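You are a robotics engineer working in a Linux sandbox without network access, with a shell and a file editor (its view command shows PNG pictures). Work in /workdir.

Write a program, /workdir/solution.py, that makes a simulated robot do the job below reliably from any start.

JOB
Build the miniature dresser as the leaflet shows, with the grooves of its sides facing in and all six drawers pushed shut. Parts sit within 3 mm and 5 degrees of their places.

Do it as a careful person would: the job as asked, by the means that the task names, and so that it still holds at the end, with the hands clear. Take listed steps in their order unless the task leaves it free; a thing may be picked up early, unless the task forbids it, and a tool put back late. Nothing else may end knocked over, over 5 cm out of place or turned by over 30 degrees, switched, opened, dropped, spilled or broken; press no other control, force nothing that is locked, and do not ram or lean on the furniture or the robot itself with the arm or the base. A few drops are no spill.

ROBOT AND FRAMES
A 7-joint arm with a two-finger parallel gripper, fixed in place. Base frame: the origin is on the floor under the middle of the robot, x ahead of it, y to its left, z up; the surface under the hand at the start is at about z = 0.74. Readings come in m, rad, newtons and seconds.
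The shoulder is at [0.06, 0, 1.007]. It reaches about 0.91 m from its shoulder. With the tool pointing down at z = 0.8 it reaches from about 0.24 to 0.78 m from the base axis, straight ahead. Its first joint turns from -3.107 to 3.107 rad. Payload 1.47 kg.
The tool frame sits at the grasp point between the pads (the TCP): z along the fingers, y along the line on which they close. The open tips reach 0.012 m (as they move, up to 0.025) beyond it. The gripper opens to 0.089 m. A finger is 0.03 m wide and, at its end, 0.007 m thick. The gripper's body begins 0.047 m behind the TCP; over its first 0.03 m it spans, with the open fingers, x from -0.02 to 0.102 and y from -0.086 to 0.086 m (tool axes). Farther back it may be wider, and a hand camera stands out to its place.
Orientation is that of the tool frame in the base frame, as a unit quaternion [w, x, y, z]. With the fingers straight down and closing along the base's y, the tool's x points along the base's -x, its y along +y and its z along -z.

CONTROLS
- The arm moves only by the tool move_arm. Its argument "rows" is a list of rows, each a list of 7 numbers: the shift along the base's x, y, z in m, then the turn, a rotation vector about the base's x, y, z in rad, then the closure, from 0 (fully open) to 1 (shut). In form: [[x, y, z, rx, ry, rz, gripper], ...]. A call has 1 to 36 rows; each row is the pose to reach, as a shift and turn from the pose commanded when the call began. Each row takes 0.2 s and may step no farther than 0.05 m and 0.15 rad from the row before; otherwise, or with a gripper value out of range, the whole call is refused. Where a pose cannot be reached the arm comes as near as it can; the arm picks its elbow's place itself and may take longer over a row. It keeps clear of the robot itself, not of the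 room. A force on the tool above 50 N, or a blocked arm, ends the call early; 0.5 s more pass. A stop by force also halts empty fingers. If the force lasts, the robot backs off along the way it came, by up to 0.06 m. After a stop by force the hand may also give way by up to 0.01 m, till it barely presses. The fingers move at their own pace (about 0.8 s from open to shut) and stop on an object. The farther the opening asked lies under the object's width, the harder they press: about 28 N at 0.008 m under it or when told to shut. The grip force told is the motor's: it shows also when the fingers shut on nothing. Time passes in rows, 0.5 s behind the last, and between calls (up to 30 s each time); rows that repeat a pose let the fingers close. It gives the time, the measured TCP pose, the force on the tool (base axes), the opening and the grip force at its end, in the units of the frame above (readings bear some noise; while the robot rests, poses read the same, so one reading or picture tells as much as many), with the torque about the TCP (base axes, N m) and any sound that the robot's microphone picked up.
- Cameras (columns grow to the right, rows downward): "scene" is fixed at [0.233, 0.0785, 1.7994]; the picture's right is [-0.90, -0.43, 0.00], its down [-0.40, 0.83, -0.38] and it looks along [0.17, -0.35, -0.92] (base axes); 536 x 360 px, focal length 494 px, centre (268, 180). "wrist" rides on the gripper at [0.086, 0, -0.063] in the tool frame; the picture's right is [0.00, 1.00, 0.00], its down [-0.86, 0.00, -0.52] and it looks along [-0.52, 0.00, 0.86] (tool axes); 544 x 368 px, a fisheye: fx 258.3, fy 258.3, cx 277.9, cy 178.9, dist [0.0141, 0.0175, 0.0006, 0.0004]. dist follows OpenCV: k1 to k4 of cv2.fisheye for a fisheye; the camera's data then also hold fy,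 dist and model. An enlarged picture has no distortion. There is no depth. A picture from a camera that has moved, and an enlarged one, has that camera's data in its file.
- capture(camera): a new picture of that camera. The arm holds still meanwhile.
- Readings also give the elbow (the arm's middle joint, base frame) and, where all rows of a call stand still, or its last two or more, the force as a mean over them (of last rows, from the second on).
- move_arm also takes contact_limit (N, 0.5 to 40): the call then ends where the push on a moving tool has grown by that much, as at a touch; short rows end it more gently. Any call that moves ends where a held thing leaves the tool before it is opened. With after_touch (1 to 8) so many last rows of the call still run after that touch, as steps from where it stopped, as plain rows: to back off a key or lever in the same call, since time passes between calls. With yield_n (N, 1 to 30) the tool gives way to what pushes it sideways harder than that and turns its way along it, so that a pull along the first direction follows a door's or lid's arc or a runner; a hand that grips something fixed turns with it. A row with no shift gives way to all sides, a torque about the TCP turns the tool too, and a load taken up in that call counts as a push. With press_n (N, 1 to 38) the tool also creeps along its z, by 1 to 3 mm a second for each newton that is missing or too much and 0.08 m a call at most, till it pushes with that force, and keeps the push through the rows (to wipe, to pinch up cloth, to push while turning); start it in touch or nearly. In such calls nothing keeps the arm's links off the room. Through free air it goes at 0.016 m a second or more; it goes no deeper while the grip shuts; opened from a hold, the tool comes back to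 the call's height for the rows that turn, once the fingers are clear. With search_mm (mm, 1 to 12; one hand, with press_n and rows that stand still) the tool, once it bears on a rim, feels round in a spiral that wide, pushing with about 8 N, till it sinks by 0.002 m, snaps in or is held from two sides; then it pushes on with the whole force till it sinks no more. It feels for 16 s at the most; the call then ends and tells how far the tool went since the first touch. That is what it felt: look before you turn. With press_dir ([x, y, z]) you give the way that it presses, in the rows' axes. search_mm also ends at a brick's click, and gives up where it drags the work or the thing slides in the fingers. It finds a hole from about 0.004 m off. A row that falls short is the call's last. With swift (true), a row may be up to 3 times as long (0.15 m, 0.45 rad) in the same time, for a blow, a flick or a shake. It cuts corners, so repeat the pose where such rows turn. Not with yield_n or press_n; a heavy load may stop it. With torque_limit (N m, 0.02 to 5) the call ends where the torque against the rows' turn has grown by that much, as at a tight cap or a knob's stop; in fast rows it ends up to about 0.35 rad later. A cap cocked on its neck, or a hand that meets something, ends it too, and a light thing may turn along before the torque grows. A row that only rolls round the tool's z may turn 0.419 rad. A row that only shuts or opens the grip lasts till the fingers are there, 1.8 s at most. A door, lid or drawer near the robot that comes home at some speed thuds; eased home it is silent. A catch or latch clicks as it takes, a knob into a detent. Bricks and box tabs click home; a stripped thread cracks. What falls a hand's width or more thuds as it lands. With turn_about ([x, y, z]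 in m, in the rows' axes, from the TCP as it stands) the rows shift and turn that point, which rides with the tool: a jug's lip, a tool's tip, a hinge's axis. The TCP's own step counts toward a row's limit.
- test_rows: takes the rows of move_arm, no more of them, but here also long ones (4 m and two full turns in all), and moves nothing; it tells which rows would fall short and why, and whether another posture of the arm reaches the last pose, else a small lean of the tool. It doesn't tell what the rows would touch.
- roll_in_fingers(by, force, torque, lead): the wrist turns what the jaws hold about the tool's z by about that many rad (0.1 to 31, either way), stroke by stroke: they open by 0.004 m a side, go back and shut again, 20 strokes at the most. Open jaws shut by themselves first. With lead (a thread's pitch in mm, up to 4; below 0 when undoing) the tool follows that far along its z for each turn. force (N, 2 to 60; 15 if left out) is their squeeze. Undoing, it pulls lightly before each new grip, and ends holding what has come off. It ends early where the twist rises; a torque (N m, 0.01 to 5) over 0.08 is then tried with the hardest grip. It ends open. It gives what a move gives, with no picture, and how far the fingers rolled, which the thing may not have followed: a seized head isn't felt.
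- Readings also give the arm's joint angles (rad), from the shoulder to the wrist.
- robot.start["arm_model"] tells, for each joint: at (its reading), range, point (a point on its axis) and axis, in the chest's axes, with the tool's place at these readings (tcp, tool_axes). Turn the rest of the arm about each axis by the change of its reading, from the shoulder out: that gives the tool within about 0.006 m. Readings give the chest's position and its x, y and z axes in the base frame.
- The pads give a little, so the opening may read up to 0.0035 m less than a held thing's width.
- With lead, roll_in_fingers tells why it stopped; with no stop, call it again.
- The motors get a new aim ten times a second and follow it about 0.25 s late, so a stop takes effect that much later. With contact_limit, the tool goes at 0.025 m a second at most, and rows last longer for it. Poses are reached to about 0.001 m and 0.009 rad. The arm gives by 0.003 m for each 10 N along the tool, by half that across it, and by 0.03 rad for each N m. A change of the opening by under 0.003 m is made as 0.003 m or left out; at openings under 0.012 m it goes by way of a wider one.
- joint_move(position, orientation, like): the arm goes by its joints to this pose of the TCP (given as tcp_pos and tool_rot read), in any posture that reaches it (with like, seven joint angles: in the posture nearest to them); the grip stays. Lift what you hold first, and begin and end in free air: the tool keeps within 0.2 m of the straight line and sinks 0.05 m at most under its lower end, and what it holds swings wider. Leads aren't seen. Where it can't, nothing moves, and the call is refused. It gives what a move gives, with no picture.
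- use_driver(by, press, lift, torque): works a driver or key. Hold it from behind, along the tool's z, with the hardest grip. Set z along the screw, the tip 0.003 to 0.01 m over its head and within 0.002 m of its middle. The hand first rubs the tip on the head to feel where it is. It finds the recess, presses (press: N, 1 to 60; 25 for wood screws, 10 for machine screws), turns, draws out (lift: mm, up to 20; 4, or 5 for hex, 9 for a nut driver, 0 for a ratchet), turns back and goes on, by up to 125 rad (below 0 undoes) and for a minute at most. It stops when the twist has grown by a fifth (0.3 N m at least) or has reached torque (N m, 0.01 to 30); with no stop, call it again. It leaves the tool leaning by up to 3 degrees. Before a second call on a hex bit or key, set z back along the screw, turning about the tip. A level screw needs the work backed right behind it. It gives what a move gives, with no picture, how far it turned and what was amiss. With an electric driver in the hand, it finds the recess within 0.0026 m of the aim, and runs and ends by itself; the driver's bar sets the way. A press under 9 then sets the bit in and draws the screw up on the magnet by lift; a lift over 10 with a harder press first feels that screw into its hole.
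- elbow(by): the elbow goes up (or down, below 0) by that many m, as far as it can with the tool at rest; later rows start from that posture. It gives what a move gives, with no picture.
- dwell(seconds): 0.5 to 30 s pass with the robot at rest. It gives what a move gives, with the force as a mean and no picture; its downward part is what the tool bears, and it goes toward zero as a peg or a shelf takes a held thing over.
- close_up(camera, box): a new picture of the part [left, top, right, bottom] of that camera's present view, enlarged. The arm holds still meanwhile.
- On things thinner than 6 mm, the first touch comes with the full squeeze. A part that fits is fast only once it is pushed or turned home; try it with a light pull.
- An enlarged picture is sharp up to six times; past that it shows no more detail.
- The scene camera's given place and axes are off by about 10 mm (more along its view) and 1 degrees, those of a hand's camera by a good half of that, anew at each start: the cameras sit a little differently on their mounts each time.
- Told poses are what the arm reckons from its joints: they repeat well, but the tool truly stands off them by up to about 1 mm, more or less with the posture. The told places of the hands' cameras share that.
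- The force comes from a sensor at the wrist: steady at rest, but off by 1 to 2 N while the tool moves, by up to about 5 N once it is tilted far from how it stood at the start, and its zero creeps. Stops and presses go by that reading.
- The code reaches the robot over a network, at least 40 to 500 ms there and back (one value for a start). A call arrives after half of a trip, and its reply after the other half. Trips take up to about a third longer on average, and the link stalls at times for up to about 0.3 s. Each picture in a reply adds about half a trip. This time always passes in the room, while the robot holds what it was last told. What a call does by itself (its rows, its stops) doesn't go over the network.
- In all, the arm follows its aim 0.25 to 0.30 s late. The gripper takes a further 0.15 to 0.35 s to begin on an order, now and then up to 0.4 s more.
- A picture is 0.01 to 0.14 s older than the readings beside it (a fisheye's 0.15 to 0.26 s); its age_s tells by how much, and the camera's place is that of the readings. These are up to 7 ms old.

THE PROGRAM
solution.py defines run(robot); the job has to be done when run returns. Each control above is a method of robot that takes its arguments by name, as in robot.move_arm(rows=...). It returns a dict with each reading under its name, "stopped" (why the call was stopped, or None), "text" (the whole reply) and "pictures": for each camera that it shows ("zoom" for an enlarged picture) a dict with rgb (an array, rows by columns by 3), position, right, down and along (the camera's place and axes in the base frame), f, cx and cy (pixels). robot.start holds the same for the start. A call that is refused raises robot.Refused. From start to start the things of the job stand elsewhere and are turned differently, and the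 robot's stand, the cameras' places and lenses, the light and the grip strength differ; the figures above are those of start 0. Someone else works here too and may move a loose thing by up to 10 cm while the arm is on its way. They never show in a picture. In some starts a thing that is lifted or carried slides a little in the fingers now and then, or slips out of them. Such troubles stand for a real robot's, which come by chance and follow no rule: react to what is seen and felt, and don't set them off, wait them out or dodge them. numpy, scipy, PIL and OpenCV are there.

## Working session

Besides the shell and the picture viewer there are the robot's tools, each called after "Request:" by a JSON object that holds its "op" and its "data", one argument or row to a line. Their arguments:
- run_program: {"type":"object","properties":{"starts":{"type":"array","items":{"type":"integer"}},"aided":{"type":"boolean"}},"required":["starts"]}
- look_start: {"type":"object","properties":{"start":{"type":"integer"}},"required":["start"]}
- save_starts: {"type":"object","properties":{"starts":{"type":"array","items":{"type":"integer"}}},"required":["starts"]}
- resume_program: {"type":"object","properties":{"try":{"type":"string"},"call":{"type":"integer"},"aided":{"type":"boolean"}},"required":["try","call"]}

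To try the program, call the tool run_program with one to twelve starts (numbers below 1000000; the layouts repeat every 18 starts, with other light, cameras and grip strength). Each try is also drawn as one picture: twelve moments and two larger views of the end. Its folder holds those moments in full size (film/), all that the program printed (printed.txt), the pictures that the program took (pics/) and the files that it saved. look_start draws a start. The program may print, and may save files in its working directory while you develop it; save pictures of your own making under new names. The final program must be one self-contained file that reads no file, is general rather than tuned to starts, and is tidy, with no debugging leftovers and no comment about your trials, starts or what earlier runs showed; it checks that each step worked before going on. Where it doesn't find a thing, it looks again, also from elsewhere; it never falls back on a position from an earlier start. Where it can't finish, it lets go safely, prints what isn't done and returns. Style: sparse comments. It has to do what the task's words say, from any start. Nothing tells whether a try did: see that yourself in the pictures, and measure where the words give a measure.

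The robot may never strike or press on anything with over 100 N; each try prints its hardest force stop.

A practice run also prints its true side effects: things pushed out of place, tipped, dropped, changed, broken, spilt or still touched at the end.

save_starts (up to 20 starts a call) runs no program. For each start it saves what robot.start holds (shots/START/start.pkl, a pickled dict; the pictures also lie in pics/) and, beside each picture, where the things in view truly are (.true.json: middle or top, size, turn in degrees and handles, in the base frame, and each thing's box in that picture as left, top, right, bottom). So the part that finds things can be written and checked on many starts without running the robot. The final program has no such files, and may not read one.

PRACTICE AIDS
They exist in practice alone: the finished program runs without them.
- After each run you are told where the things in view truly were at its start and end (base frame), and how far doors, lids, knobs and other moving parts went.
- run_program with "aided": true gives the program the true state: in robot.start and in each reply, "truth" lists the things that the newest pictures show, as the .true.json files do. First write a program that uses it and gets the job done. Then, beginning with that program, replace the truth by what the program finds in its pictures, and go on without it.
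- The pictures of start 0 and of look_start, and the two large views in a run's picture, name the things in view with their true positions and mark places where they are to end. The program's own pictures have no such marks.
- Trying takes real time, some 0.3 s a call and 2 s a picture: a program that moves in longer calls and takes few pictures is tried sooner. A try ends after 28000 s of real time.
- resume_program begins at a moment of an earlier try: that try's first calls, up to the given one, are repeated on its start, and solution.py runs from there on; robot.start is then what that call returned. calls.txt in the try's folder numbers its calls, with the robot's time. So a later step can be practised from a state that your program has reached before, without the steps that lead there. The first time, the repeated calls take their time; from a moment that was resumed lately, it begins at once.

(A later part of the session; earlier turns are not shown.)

```bash
cd /workdir && cat src/50_bench.py src/60_scout.py
```

```text
# ---------------------------------------------------------------- what stands where

class Bench:
    """The known parts, with clearance checks, routes and measurements.

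    `home` is the dresser's frame as it was first found, and stays with the board. The base is loose, so `site`
    follows it.
    """

    def __init__(self, robot):
        self.robot, self.arm = robot, Arm(robot)
        self.home, self.base, self.parts = np.eye(4), Part(KINDS["base"], np.eye(4)), []
        self.held, self.hold, self.racks, self.stands = None, np.eye(4), np.zeros((0, 3)), []
        self.floor, self.board_hue, self.leaflet = TABLE, None, leaflet(-330, 330, 105)
        self.failed, self.setbacks, self.dice = [], 0, np.random.default_rng(0)

    @property
    def site(self):
        return self.base.pose

    @property
    def board(self):
        return self.home[2, 3] + BOARD * MM

    @property
    def built(self):
        return [self.base] + [p for p in self.parts if p.slot]

    @property
    def loose(self):
        return [p for p in self.parts if not p.slot and p is not self.held]

    def cloud(self, *skip):
        """Points on everything that the hand may meet."""
        sheet = np.linspace(*self.leaflet.edges.swapaxes(0, 1), 40).reshape(-1, 3)
        return np.vstack([apply(self.home, sheet)] + [apply(p.pose, p.kind.bulk.skin) for p in [self.base] + self.parts
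                                                      if p is not self.held and p not in skip])

    def clearance(self, body, pose, cloud):
        corners = apply(inv(self.home) @ pose, body.corners)
        return min(body.distance(apply(inv(pose), cloud)), corners[:, 2].min() / MM - self.floor,
                   DECK.depth(corners).min() / MM, self.leaflet.depth(corners).min() / MM)

    def free(self, tool, cloud):
        """Clearance (mm) of the hand as it is now, and of what it holds, with the tool at this pose."""
        least = self.clearance(Hand.at(self.arm.opening), tool, cloud)
        return min(least, self.clearance(self.held.kind.bulk, tool @ self.hold, cloud)) if self.held else least

    # ------------------------------------------------------------ routes

    def perch(self, tool, joints, height, cloud):
        """A roomy pose at this height, over the given one or beside it, with a free way to it and its posture."""
        rise = max(0.0, self.home[2, 3] + height * MM - tool[2, 3])
        inward = np.r_[(self.arm.chain.shoulder - tool[:3, 3])[:2], 0]
        least, best, most = min(self.free(tool, cloud), 6) - 0.5, None, 0
        for pull in sorted({0, 30 * MM, 0.3 * rise, 0.6 * rise, rise, -0.4 * rise}, key=lambda p: (p < 0, p)):
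            high = frame(pos=pull * inward / norm(inward) + [0, 0, rise]) @ tool
            room = self.free(high, cloud)
            posture = self.arm.chain.solve(high, joints) if room > most else None
            if posture is not None and apart(posture, joints) < 1.2 and all(
                    self.free(between(tool, high, s), cloud) > least for s in np.linspace(0.2, 0.95, 9) ** 2):
                best, most = (high, posture), room + 3
            if most > 28:
                break
        return best

    def route(self, goal, joints, cloud):
        """The lowest roomy way between two perches, else the least tight: its share of the room wanted, its poses
        and its last posture."""
        arm, best = self.arm, (0, None, None)
        for height in (50, 80, 120, 160, 200, 215, 230, 260, 300, 340, 380):
            first = self.perch(arm.aim, arm.joints, height, cloud)
            second = first and self.perch(goal, joints, height, cloud)
            if second:
                way = [first[0], *arm.chain.sweep(first[1], second[1]), second[0]]
                slack = min(self.free(pose, cloud) / (12 + 50 * s * (1 - s))
                            for pose, s in zip(way, np.linspace(0, 1, len(way))))
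                best = max(best, (slack, way, second[1]), key=lambda r: r[0])
                if slack > 1:
                    break
        return best

    def repose(self, joints, cloud):
        """Takes up the planned posture if the arm has strayed from it, high enough for the hand's swing."""
        arm, low = self.arm, self.arm.aim
        swing = arm.chain.line(arm.joints, joints, np.linspace(0, 1, 9))
        for rise in (0, 40, 80, 130) if np.abs(joints - arm.joints).max() > 0.3 else ():
            up = shift(z=rise)
            if min(self.free(up @ pose, cloud) for pose in swing) > 18 and arm.chain.solve(up @ low, joints) is not None:
                if rise:
                    arm.go(up @ low)
                arm.repose(joints)
                if rise:
                    arm.go(low)
                return

    def travel(self, goal, joints, least=0.45):
        """Rises as far as needed, swings over, and comes down to the goal."""
        arm, cloud = self.arm, self.cloud()
        if apart(joints, arm.joints) > 0.35 or any(
                self.free(between(arm.aim, goal, s), cloud) < 8 for s in np.linspace(0, 1, 8)):
            slack, way, posture = self.route(goal, joints, cloud)
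            if slack < least:
                raise Trouble("there is no free way")
            if not arm.move((way[0], 30), *((pose, 48 if slack > 1 else 14) for pose in way)):
                raise Trouble(f"the arm was stopped on its way ({arm.stopped or 'out of reach'})")
            self.repose(posture, cloud)
        if not np.allclose(arm.aim, goal):
            arm.go(goal)

    def vantage(self, point, distance, side, lean):
        """The tool's pose from which the camera looks at the point from this far."""
        rot = (self.home @ turn("z", side) @ DOWN @ turn("y", -lean))[:3, :3]
        return frame(rot, point - rot @ (CAMERA @ shift(z=distance))[:3, 3])

    def posture(self, goal):
        found = self.arm.chain.postures(goal)
        return min(found, key=lambda q: 4 * abs(q[2]) + np.abs(q - self.arm.joints).max()) if found else None

    def visit(self, goals):
        """Goes to the first of these poses that can be reached in free air."""
        cloud = self.cloud()
        for goal in goals:
            joints = self.posture(goal) if self.free(goal, cloud) > 15 else None
            if joints is not None and abs(joints[2]) < 0.5 and 0.8 < joints[3] < 2.8:
                try:
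                    self.travel(goal, joints, 0.8)
                    return True
                except Trouble:
                    pass
        return False

    def overlook(self, point, distance):
        """Brings the camera over a point, as upright as the reach allows and with little turning."""
        goals = [(tilt, self.vantage(point, distance, side, tilt - 31))
                 for tilt in (0, 10, 20, 30, 42) for side in range(0, 360, 30)]
        goals.sort(key=lambda g: 5 * g[0] + gap(self.arm.aim, g[1])[1])
        return self.visit(goal for _, goal in goals)

    # ------------------------------------------------------------ measurements

    def covers(self, view, part):
        """The bodies that may hide this part in the view."""
        camera, eye, found = inv(view.pose), view.pose[:3, 3], []
        ray = part.centre - eye
        for other in ([] if part.kind is self.base.kind else [self.base]) + self.parts:
            share = np.clip((other.centre - eye) @ ray / (ray @ ray), 0, 1)
            if other is not part and (norm(eye + share * ray - other.centre)
                                      < other.kind.bulk.radius + share * part.kind.bulk.radius):
                found.append((other.kind.bulk, camera @ other.pose))
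        if view.tool is not None:
            found.append((Hand.at(view.opening).shown, camera @ view.tool))
        return found

    def fit(self, parts, views, pivot, sigma, shape=None):
        """Fits these parts, as one rigid group, to the views; `motion` is how far they were off."""
        sigma = np.r_[spread(*sigma), [0.7 * MM] * 2 * len(views) * (len(views) > 1)]
        sights = [(view, shape or part.kind.bulk,
                   lambda d, k=6 + 2 * i, a=inv(view.pose) @ pivot, b=inv(pivot) @ part.pose:
                   frame(pos=np.r_[d[k:k + 2], 0, 0, 0][:3]) @ a @ twist(d) @ b,
                   self.covers(view, part)) for i, view in enumerate(views) for part in parts]
        fit = Fit(sights, sigma)
        fit.motion = pivot @ twist(fit.d) @ inv(pivot)
        return fit

    def measure(self, part, views, sigma, shape=None):
        """Fits one part, with its doubts given in the dresser's axes."""
        fit = self.fit([part], views, frame(self.site[:3, :3], part.centre), sigma, shape)
        fit.pose = fit.motion @ part.pose
        return fit

    def study(self, part, view, pivot, sigma):
        """Fits one part to a view from the hand.

        Of a thin part that is seen edge on, the long edges fix its plane, and the short ones its place within that.
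        """
        was, within = part.pose, np.array([True, False, True, False, True, False])
        if part.kind.thin and abs(was[:3, 1] @ pivot[:3, 1]) > 0.7:
            part.pose = self.fit([part], [view], pivot, np.where(within, 0.1, sigma)).motion @ was
            fit = self.fit([part], [view], pivot, np.where(within, sigma, 0.1), part.kind.shape.stressed(0.1, 3, 0.1))
        else:
            fit = self.fit([part], [view], pivot, sigma)
        fit.pose, part.pose = fit.motion @ part.pose, was
        return fit

    def calibrate(self):
        """Looks at the base from all round, to learn its pose and how the camera truly sits on the hand."""
        views, seen = [], []
        for side, lean in ((90, -28), (45, 12), (0, -25), (-45, 12), (-90, -28), (-135, -10), (135, -10), (180, -28)):
            if len(views) < 5 and self.visit([self.vantage(self.home[:3, 3], 240, side, lean)]):
                view = self.arm.look_at(self.base.corners, 20)
                fit = self.measure(self.base, [view], (7, 7, 5, 1, 1, 1.5))
                if fit.support > 0.55:
                    views.append(view)
                    seen.append(apply(inv(view.pose) @ fit.pose, BASE.corners))
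                    self.home = self.base.pose = level(between(self.home, fit.pose, 1 / len(views)))
        if len(views) < 3:
            raise Trouble("the base can't be seen well")
        home = self.home
        sigma = np.concatenate([spread(10, 10, 10, 0.1, 0.1, 3), spread(6, 6, 6, 0.7, 0.7, 0.7)]
                               + [spread(0.25, 0.25, 0.25, 0.04, 0.04, 0.04)] * len(views))
        sights = [(view, BASE, lambda d, v=view, k=12 + 6 * i:
                   inv(v.mounted(twist(d[6:12] + d[k:k + 6]))) @ home @ twist(d[:6]), self.covers(view, self.base))
                  for i, view in enumerate(views)]

        def misses(x):
            pixels = [v.pixels(apply(pose(x * sigma), BASE.corners)) - v.pixels(corners)
                      for (v, _, pose, _), corners in zip(sights, seen)]
            return np.r_[np.ravel(pixels), x]

        fit = Fit(sights, sigma, least_squares(misses, 0 * sigma).x * sigma, search=False)
        self.home = self.base.pose = home @ twist(fit.d[:6])
        self.arm.mount = twist(fit.d[6:12])

    def follow(self, place):
        """Slides the dresser, with all that is fitted to it, over the board to this pose."""
        moved = level(inv(self.site) @ place)
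        moved[2, 3] = 0
        motion = self.site @ moved @ inv(self.site)
        for part in self.built:
            part.pose = motion @ part.pose

    def match(self, view, slot):
        """Fits the dresser's carcass, as far as it stood before this slot's turn, to a view."""
        parts = [p for p in self.built if not p.slot or not (p.slot.slides or p.slot is slot)]
        pivot = self.site @ slot.at(slot.stroke / 2)
        fit = widen(lambda sigma: self.fit(parts, [view], pivot, sigma),
                    (1.5, 1.5, 0.5, 0.1, 0.1, 0.6), (0.62, 0.04, (6, 6, 0.5, 0.1, 0.1, 3)))
        fit.pose = fit.motion @ self.site
        return fit


# ---------------------------------------------------------------- looking for the parts

class Scout(Bench):
    """Finds the base and the loose parts."""

    STATIONS = ([(x, 5) for x in (-340, -155, 30, 215, 400)] + [(x, -150) for x in (400, 215, 30, -155, -340)],
                [(x, y) for x, y in zip(np.linspace(-420, 460, 12), itertools.cycle((40, -190)))])

    def find_base(self):
        arm, template = self.arm, Template(BASE, UPRIGHT)
        room, start = shift(z=WORKTOP - TABLE), arm.pose
        self.floor = min(275, (start[2, 3] - room[2, 3]) / MM - 45)
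        views = [View(self.robot.start["pictures"]["scene"]), arm.view(self.robot.start["pictures"]["wrist"])]
        shoulder, (x, y, _) = frame(pos=arm.chain.shoulder), start[:3, 3] - arm.chain.shoulder
        for heading in (0, 40, -40, 75, -75, 0):
            guesses = [g for v in views for g in Chart([v], room, ((-300, 860), (-860, 860)), 4).find(template, 2)]
            for score, pose in sorted(guesses, key=lambda g: -g[0])[:3]:
                self.home = self.base.pose = pose
                if score > 0.28 and self.overlook(pose[:3, 3], 420) and self.confirm_base(template):
                    self.floor = ABOVE_ALL
                    return
            self.visit([shoulder @ turn("z", heading - np.arctan2(y, x) / DEG) @ inv(shoulder) @ start])
            views = [View(self.robot.capture(camera="scene")["pictures"]["scene"]), arm.look()]
        raise Trouble("the dresser's base wasn't found")

    def confirm_base(self, template):
        view = self.arm.look_at(self.base.corners, 50)
        pose = Chart([view], self.home, ((-160, 160), (-160, 160))).find(template, 1)[0][1]
        # The guess may be off by the width of a mortise.
        guesses = [Part(self.base.kind, pose @ shift(x) @ turn("z", angle)) for x in (0, -9, 9) for angle in (0, 180)]
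        best = max((self.measure(guess, [view], (3, 3, 8, 0.5, 0.5, 1.5)) for guess in guesses), key=lambda f: f.support)
        if best.support > 0.65:
            self.home = self.base.pose = level(best.pose)
        return best.support > 0.65

    def find_dresser(self, slot):
        """Looks for the dresser round its last place, in case it has been pushed away."""
        if not self.overlook(self.base.centre, 380):
            return
        view, was = self.arm.look_at(self.base.corners, 120), self.site
        topped = any(p.kind.name == "top" for p in self.built)
        template = Template(TOP, UPRIGHT, HEIGHT - BOARD) if topped else Template(BASE, UPRIGHT)
        fits = []
        for pose in [was] + [pose for _, pose in Chart([view], was, ((-130, 130), (-130, 130))).find(template, 3)]:
            self.follow(pose if pose[:3, 0] @ was[:3, 0] > 0 else pose @ turn("z", 180))
            fits.append(self.match(view, slot))
        best = max(fits, key=lambda f: f.support)
        self.follow(best.pose if best.support > 0.5 else was)

    def survey(self, spots):
        views = []
        for x, y in spots:
            if self.overlook(apply(self.home, np.array([x, y, BOARD]) * MM), 310):
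                if self.arm.opening < 85:
                    self.arm.grip(89)
                views.append(self.arm.look())
        return views

    def get_bearings(self, views):
        """Learns the board's hue in this light, and where the foot of the leaflet's white sheet stands."""
        board = np.random.default_rng(0).uniform(DECK.points.min(axis=0), DECK.points.max(axis=0), (500, 3))
        board[:, 2] = BOARD * MM
        self.board_hue = np.median(self.hues(self.base, board, views), axis=0)
        x, y = np.meshgrid(np.arange(-400, 400, 4.0), np.arange(100, 170, 2.0))
        points, votes = apply(self.home, np.stack([x, y, 0 * x + TABLE], axis=-1).reshape(-1, 3) * MM), 0
        for view in views:
            pixels = view.project(points).reshape(*x.shape, 2)
            _, green, blue = np.moveaxis(view.sample(pixels) + 4, -1, 0)
            white = (np.log(green / blue) < self.board_hue[1] - 0.12) & (green > 45)
            votes = votes + view.within(pixels) * np.where(white, 1, -1)
        columns = (votes > 0).sum(axis=0) > 1
        xs, feet = x[0, columns], y[(votes > 0).argmax(axis=0)[columns], 0]
        if len(xs) > 80:
            slope, foot = theilslopes(feet, xs, method="joint")[:2]
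            xs = xs[np.abs(feet - foot - slope * xs) < 5]
            if np.ptp(xs) > 400:
                self.leaflet = leaflet(xs[0] - 10, xs[-1] + 10, (foot + slope * xs).min() - 4)

    # ------------------------------------------------------------ judging a guess

    def hidden(self, part, eye, pose=None):
        """The share of a part that the others hide from the eye, where it lies or at this pose."""
        points = apply(part.pose if pose is None else pose, part.kind.shape.skin[::7])
        hidden = np.zeros(len(points), bool)
        for other in [self.base] + self.parts:
            if other is not part and norm(other.centre - points.mean(axis=0)) < 0.2:
                back = inv(other.pose)
                hidden |= other.kind.shape.hides(apply(back, eye), apply(back, points))
        return hidden.mean()

    def showing(self, part, views, share=0.5):
        """The views that take in this share of a part, and in which little stands before it."""
        return [v for v in views
                if v.within(v.project(part.corners)).mean() > share and self.hidden(part, v.pose[:3, 3]) < 0.6]

    def hues(self, part, points, views):
        """The hues that the views show at these points of a part."""
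        colours = [np.zeros((0, 3))]
        for view in views:
            seen = apply(inv(view.pose) @ part.pose, points)
            pixels = view.pixels(seen)
            shown = view.within(pixels)
            for body, pose in self.covers(view, part):
                back = inv(pose)
                shown &= ~body.hides(back[:3, 3], apply(back, seen))
            if shown.any():
                colours.append(view.sample(pixels[shown, None])[:, 0])
        return -np.diff(np.log(np.vstack(colours) + 4), axis=1)

    def likeness(self, part, views):
        """How well the part's picture agrees with its wood, from 0 to 1."""
        middle, doubt = part.kind.wood
        off = (self.hues(part, part.kind.shape.core, views) - self.board_hue - middle) / doubt
        return np.exp(-0.5 * (off ** 2).sum(axis=1)).sum() / max(1, len(off))

    def judge(self, part, views):
        """Fits a guess to the views, allowing for a tilt if need be, and gives its quality.

        The standing back gets an allowance, as its rack hides one of its long edges.
        """
        views = self.showing(part, views)
        if not views:
            return 0.0
        fit = widen(lambda sigma: self.measure(part, views, sigma), (2, 2, 2, 2, 2, 3), (0.65, 0.08, (2, 2, 6, 9, 9, 3)))
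        part.pose = fit.pose
        allowance = 1.18 if part.kind.name == "back" and abs(part.pose[2, 1]) < 0.5 else 1.0
        return allowance * (fit.support + fit.balance) / 2 * min(1.0, 0.5 + self.likeness(part, views))

    @staticmethod
    def underside(pose, views):
        """True if a drawer should show its hollow in this pose, but no view finds a change of shade inside its rim."""
        steps = []
        for view in views:
            eye = apply(inv(pose), view.pose[:3, 3])
            if eye[2] > 0.45 * norm(eye):
                shades = np.log(view.sample(view.project(apply(pose, RIM)).reshape(-1, 2, 2)).mean(axis=2) + 4)
                steps.append(np.abs(np.diff(shades)).mean())
        return max(steps, default=1) < 0.18

    def identify(self, part, views, margin=0.0):
        """Makes the part whichever of its look-alikes the views bear out best. True if it stays as it was."""
        kind, pose, options = part.kind, part.pose, []
        for part.kind, turned in itertools.product(kind.twins, kind.turns):
            part.pose = pose @ turned
            fit = self.measure(part, views, (1.2, 1.2, 1.2, 1.5, 1.5, 1.5))
            unchanged = part.kind is kind and any(np.allclose(turned, same) for same in kind.same)
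            refuted = kind.name == "drawer" and self.underside(fit.pose, views)
            options.append((fit.evidence + margin * unchanged - 100 * refuted, unchanged, part.kind, fit.pose))
        _, unchanged, part.kind, part.pose = max(options, key=lambda o: o[0])
        return unchanged

    def inspect(self, part, views, doubtful):
        """Adds the views that a guess lacks: both faces of what stands on edge, a closer one of what is in doubt."""
        thin = part.pose[:3, np.argmin(part.kind.shape.high - part.kind.shape.low)]
        for normal in (thin, -thin) if abs(thin[2]) < 0.5 else ():
            rays = [v.pose[:3, 3] - part.centre for v in self.showing(part, views, 0.9)]
            if not any(0.28 < normal @ ray / norm(ray) < 0.7 for ray in rays):
                x, y, _ = normal @ self.home[:3, :3]
                if self.visit(self.vantage(part.centre, 280, np.arctan2(x, -y) / DEG + swing, tilt - 31)
                              for tilt in (26, 18) for swing in (20, -20, 45, -45)):
                    views.append(self.arm.look_at(part.corners, 50))
        if doubtful and self.overlook(part.centre, 260):
            views.append(self.arm.look_at(part.corners, 25))

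    # ------------------------------------------------------------ searching

    def lacking(self, kind):
        return sum(p.kind is kind for p in self.parts) < kind.count

    def overlaps(self, part):
        core = apply(part.pose, part.kind.shape.core)
        return any(np.mean([s.depth(apply(inv(other.pose), core)) < 1.2 * MM for s in other.kind.shape.solids], axis=1)
                   .sum() > 0.2 for other in [self.base] + self.parts if norm(other.centre - part.centre) < 0.1)

    def search(self, views, area):
        """Adds the parts that are lacking, as far as the views show them in the area."""
        chart, guesses = Chart(views, self.home, area, 2.5), []
        # A doubtful guess at a part's usual rest has to wait, and compete with those at its other rests.
        for rests, least in ((slice(0, 1), 0.56), (slice(1, None), 0.38)):
            fresh = [Part(kind, pose) for kind in KINDS.values() if self.lacking(kind)
                     for rest in kind.rests[rests] for _, pose in chart.find(Template(kind.bulk, *rest), 20)]
            guesses += [(self.judge(part, views), part) for part in fresh
                        if not self.overlaps(part) and self.likeness(part, views) > 0.3]
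            for quality, part in sorted(guesses, key=lambda g: -g[0]):
                if quality < least or self.overlaps(part) or not any(map(self.lacking, part.kind.twins)):
                    continue
                self.inspect(part, views, quality < 0.56)
                self.identify(part, self.showing(part, views))
                if self.lacking(part.kind) and self.judge(part, views) > 0.47:
                    self.parts.append(part)

    def review(self, count, centre=None):
        """Looks round a place, then everywhere, until it is known where so many parts lie."""
        self.floor, rounds = ABOVE_ALL, list(self.STATIONS)
        if centre is not None:
            x, y, _ = apply(inv(self.home), centre) / MM
            rounds.insert(0, [(x - 65, y + 40), (x + 65, y + 40), (x, y - 70)])
            rounds = [np.clip(spots + self.dice.normal(0, 12, np.shape(spots)), (-440, -210), (480, 50))
                      for spots in rounds]
        for spots in rounds:
            views = self.survey(spots)
            if not views:
                continue
            if self.board_hue is None:
                self.get_bearings(views)
            for part in self.loose:
                if self.showing(part, views, 0.95) and self.judge(part, views) < 0.45:
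                    self.parts.remove(part)
            low, high = np.clip([np.min(spots, axis=0) - 150, np.max(spots, axis=0) + 150], (-560, -270), (580, 150))
            self.search(views, list(zip(low, high)))
            if len(self.parts) >= count:
                break
        self.floor = TABLE

    def note_racks(self):
        """Racks stay behind where the parts were found: blocks beside those that stand, strips under the others."""
        for part in self.parts:
            shape, points = part.kind.shape, apply(part.pose, part.kind.shape.skin)
            thin = part.pose[:3, np.argmin(shape.high - shape.low)]
            if part.kind.name in ("top", "shelf"):
                self.racks = np.vstack([self.racks, points * [1, 1, 0] + [0, 0, self.board]])
            elif part.kind.name != "drawer":
                feet = points[points[:, 2] < self.board + 12 * MM]
                self.racks = np.vstack([self.racks, *(feet + d * MM * thin for d in (-7, 0, 7))])
```

```bash
cd /workdir && cat src/30_vision.py src/35_search.py; cat dev/load.py dev/drops.py
```

```text
# ---------------------------------------------------------------- pictures

class View:
    """A picture with its camera's pose in the base frame and, for the wrist camera, the tool's."""

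    def __init__(self, picture, tool=None, opening=0.0):
        self.rgb, self.tool, self.opening = picture["rgb"], tool, opening
        self.f, self.centre = picture["f"], np.array([picture["cx"], picture["cy"]]) - 0.5
        self.fisheye = np.array(picture["dist"]) if picture.get("model") == "fisheye" else None
        rot = Rotation.from_matrix(np.c_[picture["right"], picture["down"], picture["along"]]).as_matrix()
        self.told = self.pose = frame(rot, picture["position"])
        self.size = np.array(self.rgb.shape[1::-1])
        self.smooth = cv2.GaussianBlur(self.rgb.astype(np.float32), (0, 0), 0.7)

    def mounted(self, error):
        """The camera's pose once the error of its mount (tool frame) is allowed for."""
        return self.tool @ error @ inv(self.tool) @ self.told

    def pixels(self, points):
        """Pixels of points given in the camera's frame."""
        if self.fisheye is None:
            return points[:, :2] / points[:, 2:].clip(1e-3) * self.f + self.centre
        r = norm(points[:, :2], axis=1).clip(1e-9)
        t = np.arctan2(r, points[:, 2])
        t = t * (1 + sum(k * t ** (2 * i + 2) for i, k in enumerate(self.fisheye)))
        return points[:, :2] * (t / r)[:, None] * self.f + self.centre

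    def project(self, points):
        return self.pixels(apply(inv(self.pose), np.atleast_2d(points)))

    def within(self, pixels, margin=3):
        ok = ((pixels > margin) & (pixels < self.size - 1 - margin)).all(axis=-1)
        if self.fisheye is not None:
            ok &= norm(pixels - self.centre, axis=-1) < 1.05 * self.f
        return ok

    def sample(self, pixels):
        flat = pixels.reshape(pixels.shape[0], -1, 2).astype(np.float32)
        colours = cv2.remap(self.smooth, flat, None, cv2.INTER_LINEAR, borderMode=cv2.BORDER_REPLICATE)
        return colours.reshape(*pixels.shape[:-1], 3)


class Trace:
    """The visible edge pieces of a shape in one view, with the picture's edges found across each."""

    def __init__(self, view, shape, seen_from, covers, reach):
        self.view, self.reach = view, reach
        eye = inv(seen_from)[:3, 3]
        pixels = view.pixels(apply(seen_from, shape.points))
        step = view.pixels(apply(seen_from, shape.points + MM * shape.along)) - pixels
        scale = norm(step, axis=1)
        stride = np.round(7 / scale.clip(0.3)).clip(1).astype(int)
        index = np.flatnonzero((shape.rank % stride == 0) & (scale > 0.25) & view.within(pixels))
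        index = index[~shape.hides(eye, shape.points[index])]
        for other, seen in covers:
            back = inv(seen)
            index = index[~other.hides(back[:3, 3], apply(back @ seen_from, shape.points[index]))]
        self.points, self.pixels = shape.points[index], pixels[index]
        self.group = shape.group[index]
        tangent = step[index] / scale[index, None]
        self.normal = tangent[:, ::-1] * [-1, 1]
        beyond = np.einsum("nkd,nd->nk", shape.around[index], self.points - eye).argmax(axis=1)
        outline = ~shape.wood[index, beyond]
        self.weight = np.where(outline, 1.0, np.interp(shape.bend[index], (20, 28, 50, 55), (0.02, 0.35, 0.35, 0.6)))
        self.weight *= np.where(shape.wood[index].mean(axis=1) > 0.5, 0.4, 1.0)
        self.weight *= np.minimum(1, (shape.length * scale)[index] / 5)
        apart = self.pixels[:, None] - self.pixels
        in_line = (np.abs((apart * self.normal).sum(axis=2)) < 1.5) & (np.abs(self.normal @ self.normal.T) > 0.97)
        self.weight /= (in_line * (1 - norm(apart, axis=2) / 7).clip(0)).sum(axis=1).clip(1)
        self.pull = self.weight * shape.stress[self.group]
        self.strength = self.place = np.zeros((0, 2 * reach + 1))
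        if len(index):
            self.scan(tangent, np.minimum(3.0, 0.5 * (scale * stride)[index]))

    def scan(self, tangent, half):
        offsets = np.arange(-self.reach - 2, self.reach + 3)
        grid = (self.pixels[:, None, None] + offsets[:, None, None] * self.normal[:, None, None]
                + np.linspace(-1, 1, 5)[:, None] * (tangent * half[:, None])[:, None, None])
        colour = self.view.sample(grid).mean(axis=2)
        slope = norm(colour[:, 2:] - colour[:, :-2], axis=2)
        level = (colour[:, 2:] + colour[:, :-2]).mean(axis=2) / 2
        left, mid, right = slope[:, :-2], slope[:, 1:-1], slope[:, 2:]
        contrast = (mid - 1.5).clip(0) / (level[:, 1:-1] + 25)
        peak = (mid > left) & (mid >= right) & self.view.within(grid[:, 2:-2, 2], 1)
        self.strength = peak * contrast ** 2 / (contrast ** 2 + 0.09 ** 2)
        self.place = offsets[2:-2] + peak * 0.5 * (right - left) / (2 * mid - left - right).clip(1e-6)

    def offsets(self, seen_from):
        return ((self.view.pixels(apply(seen_from, self.points)) - self.pixels) * self.normal).sum(axis=1)


class Fit:
    """Fits parameters to pictures. Each sight is (view, shape, parameters -> pose in the camera, covers)."""

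    def __init__(self, sights, sigma, start=None, search=True):
        self.sights, self.sigma = sights, np.asarray(sigma, float)
        self.d = np.zeros(len(self.sigma)) if start is None else np.array(start, float)
        self.support = self.balance = self.evidence = 0.0
        if search and self.trace(None):
            self.search()
            if self.trace(6):
                self.search(0.25)
        for widths in ((2.5, 1.8, 1.3), (1.3, 1.0, 0.8, 0.8)):
            if self.trace(7):
                for width in widths:
                    self.refine(width)

    def trace(self, reach):
        """Looks across the edges as they now lie, and takes their motion as linear in the parameters."""
        traces, rates = [], []
        nudges = 0.01 * np.diag(self.sigma)
        if not self.sights or reach is None and not self.trace(1):
            return False
        if reach is None:
            reach = int(np.clip(3 * np.percentile(norm(self.rate, axis=1), 90), 6, 90))
        for view, shape, seen_from, covers in self.sights:
            t = Trace(view, shape, seen_from(self.d), covers, reach)
            traces.append(t)
            rates.append(np.transpose([t.offsets(seen_from(self.d + n)) for n in nudges]) * 100)
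        self.traces, self.reach, self.rate, self.at = traces, reach, np.vstack(rates), self.d / self.sigma
        self.strength, self.place, self.weight, self.pull, self.group = (
            np.concatenate(column) for column in zip(*((t.strength, t.place, t.weight, t.pull, t.group) for t in traces)))
        self.count = len(self.weight)
        return self.count >= 8

    def table(self, width):
        """For each edge piece and offset, how well a picture edge bears it out."""
        best = self.strength.copy()
        for k in range(1, int(2.5 * width) + 1):
            fade = np.exp(-0.5 * (k / width) ** 2)
            best[:, k:] = np.maximum(best[:, k:], fade * self.strength[:, :-k])
            best[:, :-k] = np.maximum(best[:, :-k], fade * self.strength[:, k:])
        return np.pad(best * self.pull[:, None], ((0, 0), (1, 1))).astype(np.float32)

    def search(self, size=1.0):
        """Random search that narrows down on several of its best guesses at once."""
        rng = np.random.default_rng(0)
        rows = np.arange(0, self.count, 1 + self.count // 350)
        rate, n = self.rate[rows], len(self.at)
        gain, axes = np.linalg.eigh(rate.T @ rate / len(rows))
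        pixels = np.sqrt(gain.clip(1e-9))
        width = max(1.0, min(self.reach / 8, size * pixels.max() / 2.5))
        steps = np.minimum(1.3 * size, self.reach / 2 / pixels)
        seeds, each = self.at[None], 6000
        while True:
            guesses = seeds[:, None] + (rng.normal(size=(len(seeds), each, n)) * steps) @ axes.T
            guesses = np.vstack([seeds, guesses.reshape(-1, n)])
            cells = np.rint((guesses - self.at) @ rate.T).astype(int).clip(-self.reach - 1, self.reach + 1)
            score = self.table(width)[rows, cells + self.reach + 1].sum(axis=1) / self.pull[rows].sum()
            order = np.argsort(0.004 * (guesses ** 2).sum(axis=1) - score)[:300]
            seeds = guesses[order[:1]]
            for g in guesses[order]:
                if len(seeds) < 10 and norm((seeds - g) @ axes * pixels, axis=1).min() > 1.5 * width:
                    seeds = np.vstack([seeds, g])
            if width < 0.8:
                break
            steps, each, width = np.minimum(0.7 * size, 0.8 * width / pixels), 350, 0.75 * width
        self.d = seeds[0] * self.sigma

    def refine(self, width):
        x = self.d / self.sigma
        miss = self.place - (self.rate @ (x - self.at))[:, None]
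        vote = self.strength * np.exp(-0.5 * (miss / width) ** 2)
        best = np.arange(self.count), vote.argmax(axis=1)
        miss, vote = miss[best], vote[best]
        w = vote * self.pull / 2.0 ** 2
        information = self.rate.T @ (self.rate * w[:, None]) + np.eye(len(x))
        self.d = (x + np.linalg.solve(information, self.rate.T @ (w * miss) - x)) * self.sigma
        self.support = float(vote @ self.weight / self.weight.sum())
        self.evidence = float((np.sqrt(vote) - 0.4) @ self.weight)
        votes, totals = (np.bincount(self.group, w, 3) for w in (vote * self.weight, self.weight))
        self.balance = float(np.exp(np.log((votes + 0.5) / (totals + 3)).mean()))


def widen(fit, sigma, *stages):
    """Fits with narrow doubt, then with that of each stage (below, margin, sigma) if the support is below its mark.

    A wider fit is kept only if it does better by the margin.
    """
    best = fit(sigma)
    for below, margin, wider in stages:
        if best.support < below and (other := fit(wider)).support > best.support + margin:
            best = other
    return best


# ---------------------------------------------------------------- finding things

def resting(shape, rot, lift=0.0):
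    """The pose of a shape that rests with this turn on the board, or this far (mm) above it."""
    x, y, _ = apply(rot, shape.middle)
    return frame(pos=(-x, -y, (BOARD + lift) * MM - apply(rot, shape.corners)[:, 2].min())) @ rot


class Template:
    """A resting shape's edges as seen from above, in three groups by their direction."""

    LAYER = 4.5

    def __init__(self, shape, rot, lift=0.0):
        self.rest = resting(shape, rot, lift)
        eyes = [apply(inv(self.rest), np.array([0.13 * np.cos(a), 0.13 * np.sin(a), 0.33])) for a in np.arange(8) * 0.785]
        index = np.flatnonzero((shape.rank % (6 if shape.radius > 0.05 else 5) == 0) & (shape.bend > 40))
        seen = np.mean([~shape.hides(eye, shape.points[index]) for eye in eyes], axis=0)
        seen *= np.where(shape.wood[index].mean(axis=1) > 0.5, 0.4, 1.0)
        index, seen = index[seen > 0.3], seen[seen > 0.3]
        points, along = apply(self.rest, shape.points[index]) / MM, shape.along[index] @ rot[:3, :3].T
        self.upright = np.abs(along[:, 2]) > 0.8
        layer = (points[:, 2] - BOARD) / self.LAYER
        self.layer = np.rint(np.where(self.upright, 4 * np.rint(layer / 4), layer)).astype(int)
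        self.points, self.angle = points[:, :2], np.arctan2(along[:, 1], along[:, 0])
        self.group = np.abs(along).argmax(axis=1)
        totals = np.bincount(self.group, seen, 3)
        self.weight, self.power = seen / totals[self.group], np.sqrt(totals) / np.sqrt(totals).sum()
        self.radius = norm(self.points, axis=1).max()


class Chart:
    """The edges of several views laid onto level planes over an area (mm, in the frame `home`)."""

    def __init__(self, views, home, area, pitch=2.0):
        self.views, self.home, self.pitch, self.layers = views, home, pitch, {}
        self.xs, self.ys = (np.arange(a, b, pitch) for a, b in area)
        self.tensors = [self.tensor(view) for view in views]

    def tensor(self, view):
        """For each pixel: how surely it lies on an edge, times the edge's direction; and whether it counts."""
        height = view.pose[2, 3] - self.home[2, 3]
        scale = view.f * MM * max(0.5, -view.pose[2, 2]) / height
        light = np.log(view.smooth + 25)
        gx, gy = (cv2.Sobel(light, cv2.CV_32F, *order, scale=0.25) for order in ((1, 0), (0, 1)))
        tensor = np.dstack([(a * b).mean(axis=2) for a, b in ((gx, gx), (gx, gy), (gy, gy))])
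        tensor /= tensor[..., :1] + tensor[..., 2:] + 0.07 ** 2
        tensor = cv2.GaussianBlur(tensor, (0, 0), max(0.4, 0.45 * self.pitch * scale))
        valid = view.within(np.dstack(np.meshgrid(*map(np.arange, view.size)))).astype(np.uint8)
        for solid in Hand.at(view.opening).shown.solids if view.tool is not None else ():
            outline = view.project(apply(view.tool, solid.points)).clip(-3000, 3000).astype(np.int32)
            cv2.fillConvexPoly(valid, cv2.convexHull(outline), 0)
        return np.dstack([tensor, cv2.erode(valid, np.ones((7, 7)))]).astype(np.float32)

    def layer(self, index):
        """Evidence at one height: for level edges (two maps, by twice their angle) and for upright ones."""
        if index not in self.layers:
            x, y = np.meshgrid(self.xs, self.ys)
            points = np.stack([x, y, 0 * x + BOARD + index * Template.LAYER], axis=-1) * MM
            total, count = np.zeros((3, *x.shape), np.float32), 0.1
            for view, tensor in zip(self.views, self.tensors):
                pixels = view.project(apply(self.home, points.reshape(-1, 3))).reshape(*x.shape, 2)
                pixels = pixels.clip(-1e4, 1e4).astype(np.float32)
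                a, b, c, valid = np.moveaxis(cv2.remap(tensor, pixels, None, cv2.INTER_LINEAR), -1, 0)
                (uy, vy), (ux, vx) = (np.moveaxis(np.gradient(pixels, axis=k), -1, 0) for k in (0, 1))
                xx, xy, yy = (a * p * r + b * (p * s + q * r) + c * q * s
                              for p, q, r, s in ((ux, vx, ux, vx), (ux, vx, uy, vy), (uy, vy, uy, vy)))
                gain = valid * (a + c) / (xx + yy + 1e-9)
                cos, sin = (yy - xx) * gain, -2 * xy * gain
                eye = apply(inv(self.home), view.pose[:3, 3]) / MM
                ray = 2 * np.arctan2(y - eye[1], x - eye[0])
                total += [cos, sin, cos * np.cos(ray) + sin * np.sin(ray)]
                count = count + valid
            self.layers[index] = (total / count).astype(np.float32)
        return self.layers[index]

    def find(self, template, count):
        """The best places for a template, as (score, pose)."""
        edge = int(template.radius / self.pitch) + 2
        maps = {k: np.pad(self.layer(k), ((0, 0), (edge, edge), (edge, edge))) for k in set(template.layer)}
        rows, columns = len(self.ys), len(self.xs)
        best, yaws = np.full((rows, columns), -1, np.float32), np.zeros((rows, columns))
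        for yaw in np.linspace(0, 2 * np.pi, 4 * int(template.radius / self.pitch + 1), endpoint=False):
            rot = np.array([[np.cos(yaw), -np.sin(yaw)], [np.sin(yaw), np.cos(yaw)]])
            cells = np.rint(template.points @ rot.T / self.pitch).astype(int) + edge
            angle = 2 * (template.angle + yaw)
            gains = np.c_[np.cos(angle), np.sin(angle), 0 * angle]
            gains = np.where(template.upright[:, None], [0, 0, 1], gains) * template.weight[:, None]
            sums = np.zeros((3, rows, columns), np.float32)
            for (i, j), layer, gain, group in zip(cells, template.layer, gains, template.group):
                for k in np.flatnonzero(np.abs(gain) > 0.1 * np.abs(gain).max()):
                    cv2.scaleAdd(maps[layer][k, j:j + rows, i:i + columns], gain[k], sums[group], sums[group])
            score = np.exp(np.tensordot(template.power.astype(np.float32), np.log(sums.clip(0.01)), 1))
            yaws[score > best] = yaw
            best = np.maximum(best, score)
        found = []
        for _ in range(count):
            j, i = np.unravel_index(best.argmax(), best.shape)
            pose = self.home @ shift(self.xs[i], self.ys[j]) @ turn("z", yaws[j, i] / DEG) @ template.rest
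            found.append((float(best[j, i]), pose))
            cv2.circle(best, (int(i), int(j)), int(22 / self.pitch), -1, -1)
        return found


import sys,pickle,json,time,glob,functools
sys.path.insert(0,'/workdir')
from solution import *
import solution
from PIL import Image
@functools.cache
def files(run):
    fs=[f for f in sorted(glob.glob(f'/workdir/runs/{run}/pics/*.png'),key=lambda f:int(f.split('/')[-1].split('_')[0])) if '/000_' not in f and f.count('.')==1]
    if 'RESUME = b' in open(f'/workdir/runs/{run}/solution.py').read(): fs=fs[next(i for i,f in enumerate(fs) if '_wrist' in f):]
    return fs
def pic(run,index):
    f=files(run)[index-1]; d=json.load(open(f[:-4]+'.json')); d['rgb']=np.array(Image.open(f).convert('RGB')); d['file']=f; return d
def views(run, items):
    vs=[]
    for index,tool,opening,pose in items:
        p=pic(run,index); v=View(p,tool,opening); v.pose=pose; v.file=p['file']; vs.append(v)
    return vs
def bench(start, cls=None):
    class R: pass
    R.start=pickle.load(open(f'/workdir/shots/{start%18}/start.pkl','rb'))
    return (cls or Builder)(R)
@functools.cache
def logof(run): return pickle.load(open(f'/workdir/runs/{run}/log.pkl','rb'))
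def case(run,k):
    F=logof(run)['fits'][k]; b=bench(int(run.split('start')[1])); restore(b,F['world']); vs=views(run,F['views'])
    parts=[([b.base]+b.parts)[p] if isinstance(p,int) else Part(KINDS[p[0]],p[1]) for p in F['parts']]
    return b,parts,vs,F
def draw(fits, view, colours=((0,255,0),(0,0,255),(255,200,0)), gamma=0.7):
    im=(255*(np.ascontiguousarray(view.rgb[...,::-1])/255)**gamma).astype(np.uint8)
    for fit,c in zip(fits,colours):
        for (v,shape,seen,covers),t in zip(fit.sights,getattr(fit,'traces',[])):
            if v is view:
                for p,w in zip(v.pixels(apply(seen(fit.d),t.points)),t.weight):
                    if w>0.05: cv2.circle(im,tuple(np.int32(p*16)),12,c,-1,cv2.LINE_AA,4)
    cv2.putText(im,' '.join(f'{f.support:.2f}' for f in fits),(4,530),0,0.6,(0,255,255),2)
    return im
def sheet(ims,cols,out='tmp/m.png',scale=1.0):
    ims=list(ims)+[0*ims[0]]*(-len(ims)%cols)
    m=np.vstack([np.hstack(ims[i:i+cols]) for i in range(0,len(ims),cols)]); cv2.imwrite(out,cv2.resize(m,None,fx=scale,fy=scale,interpolation=cv2.INTER_AREA))

def at_mark(run,call=None):
    M=logof(run)['marks']; w=M[call or max(M)]; w['first']=M[min(M)]['parts']; b=bench(int(run.split('start')[1])); restore(b,w); return b

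# ---- fault injection (practice only)
DROP = dict(rng=None, slots=None, left=None)
_install, _move = Builder.install, Arm.move
def install(b, slot):
    if DROP['rng'] is None:
        rng = DROP['rng'] = np.random.default_rng(int(abs(b.home[0, 3] * 1e7)) % 100000)
        DROP['slots'] = {SLOTS[k] for k in WHICH(rng)}
    if slot in DROP['slots']:
        DROP['slots'].discard(slot); DROP['left'] = DROP['rng'].uniform(0.0, 1.0); DROP['name'] = slot.name; DROP['b'] = b
    try: return _install(b, slot)
    finally: DROP['left'] = None
def move(a, *legs, touch=None, **o):
    if DROP['left'] is None: return _move(a, *legs, touch=touch, **o)
    share, DROP['left'] = DROP['left'], None
    ps = [a.aim] + [l[0] for l in legs]; d = np.cumsum([0] + [gap(p, q)[0] + 1e-3 for p, q in zip(ps, ps[1:])])
    u = np.interp(share * d[-1], d, np.arange(len(d))); n = int(u)
    _move(a, *legs[:n], (between(ps[n], ps[n + 1], u - n), legs[n][1]), touch=touch)
    was = a.closure; a.grip(a.opening + 14); a.closure = was; _move(a, (a.aim, 1))
    print('DROP', DROP['name'], np.round(apply(inv(DROP['b'].home) @ a.pose @ DROP['b'].hold, DROP['b'].held.kind.shape.middle) / MM))
    a.stopped = 'dropped'
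    return False
Builder.install, Arm.move = install, move
def WHICH(rng): return [rng.integers(0, 3), 4, rng.integers(5, 9), *rng.choice(np.arange(9, 15), 2, replace=False), 15]
```

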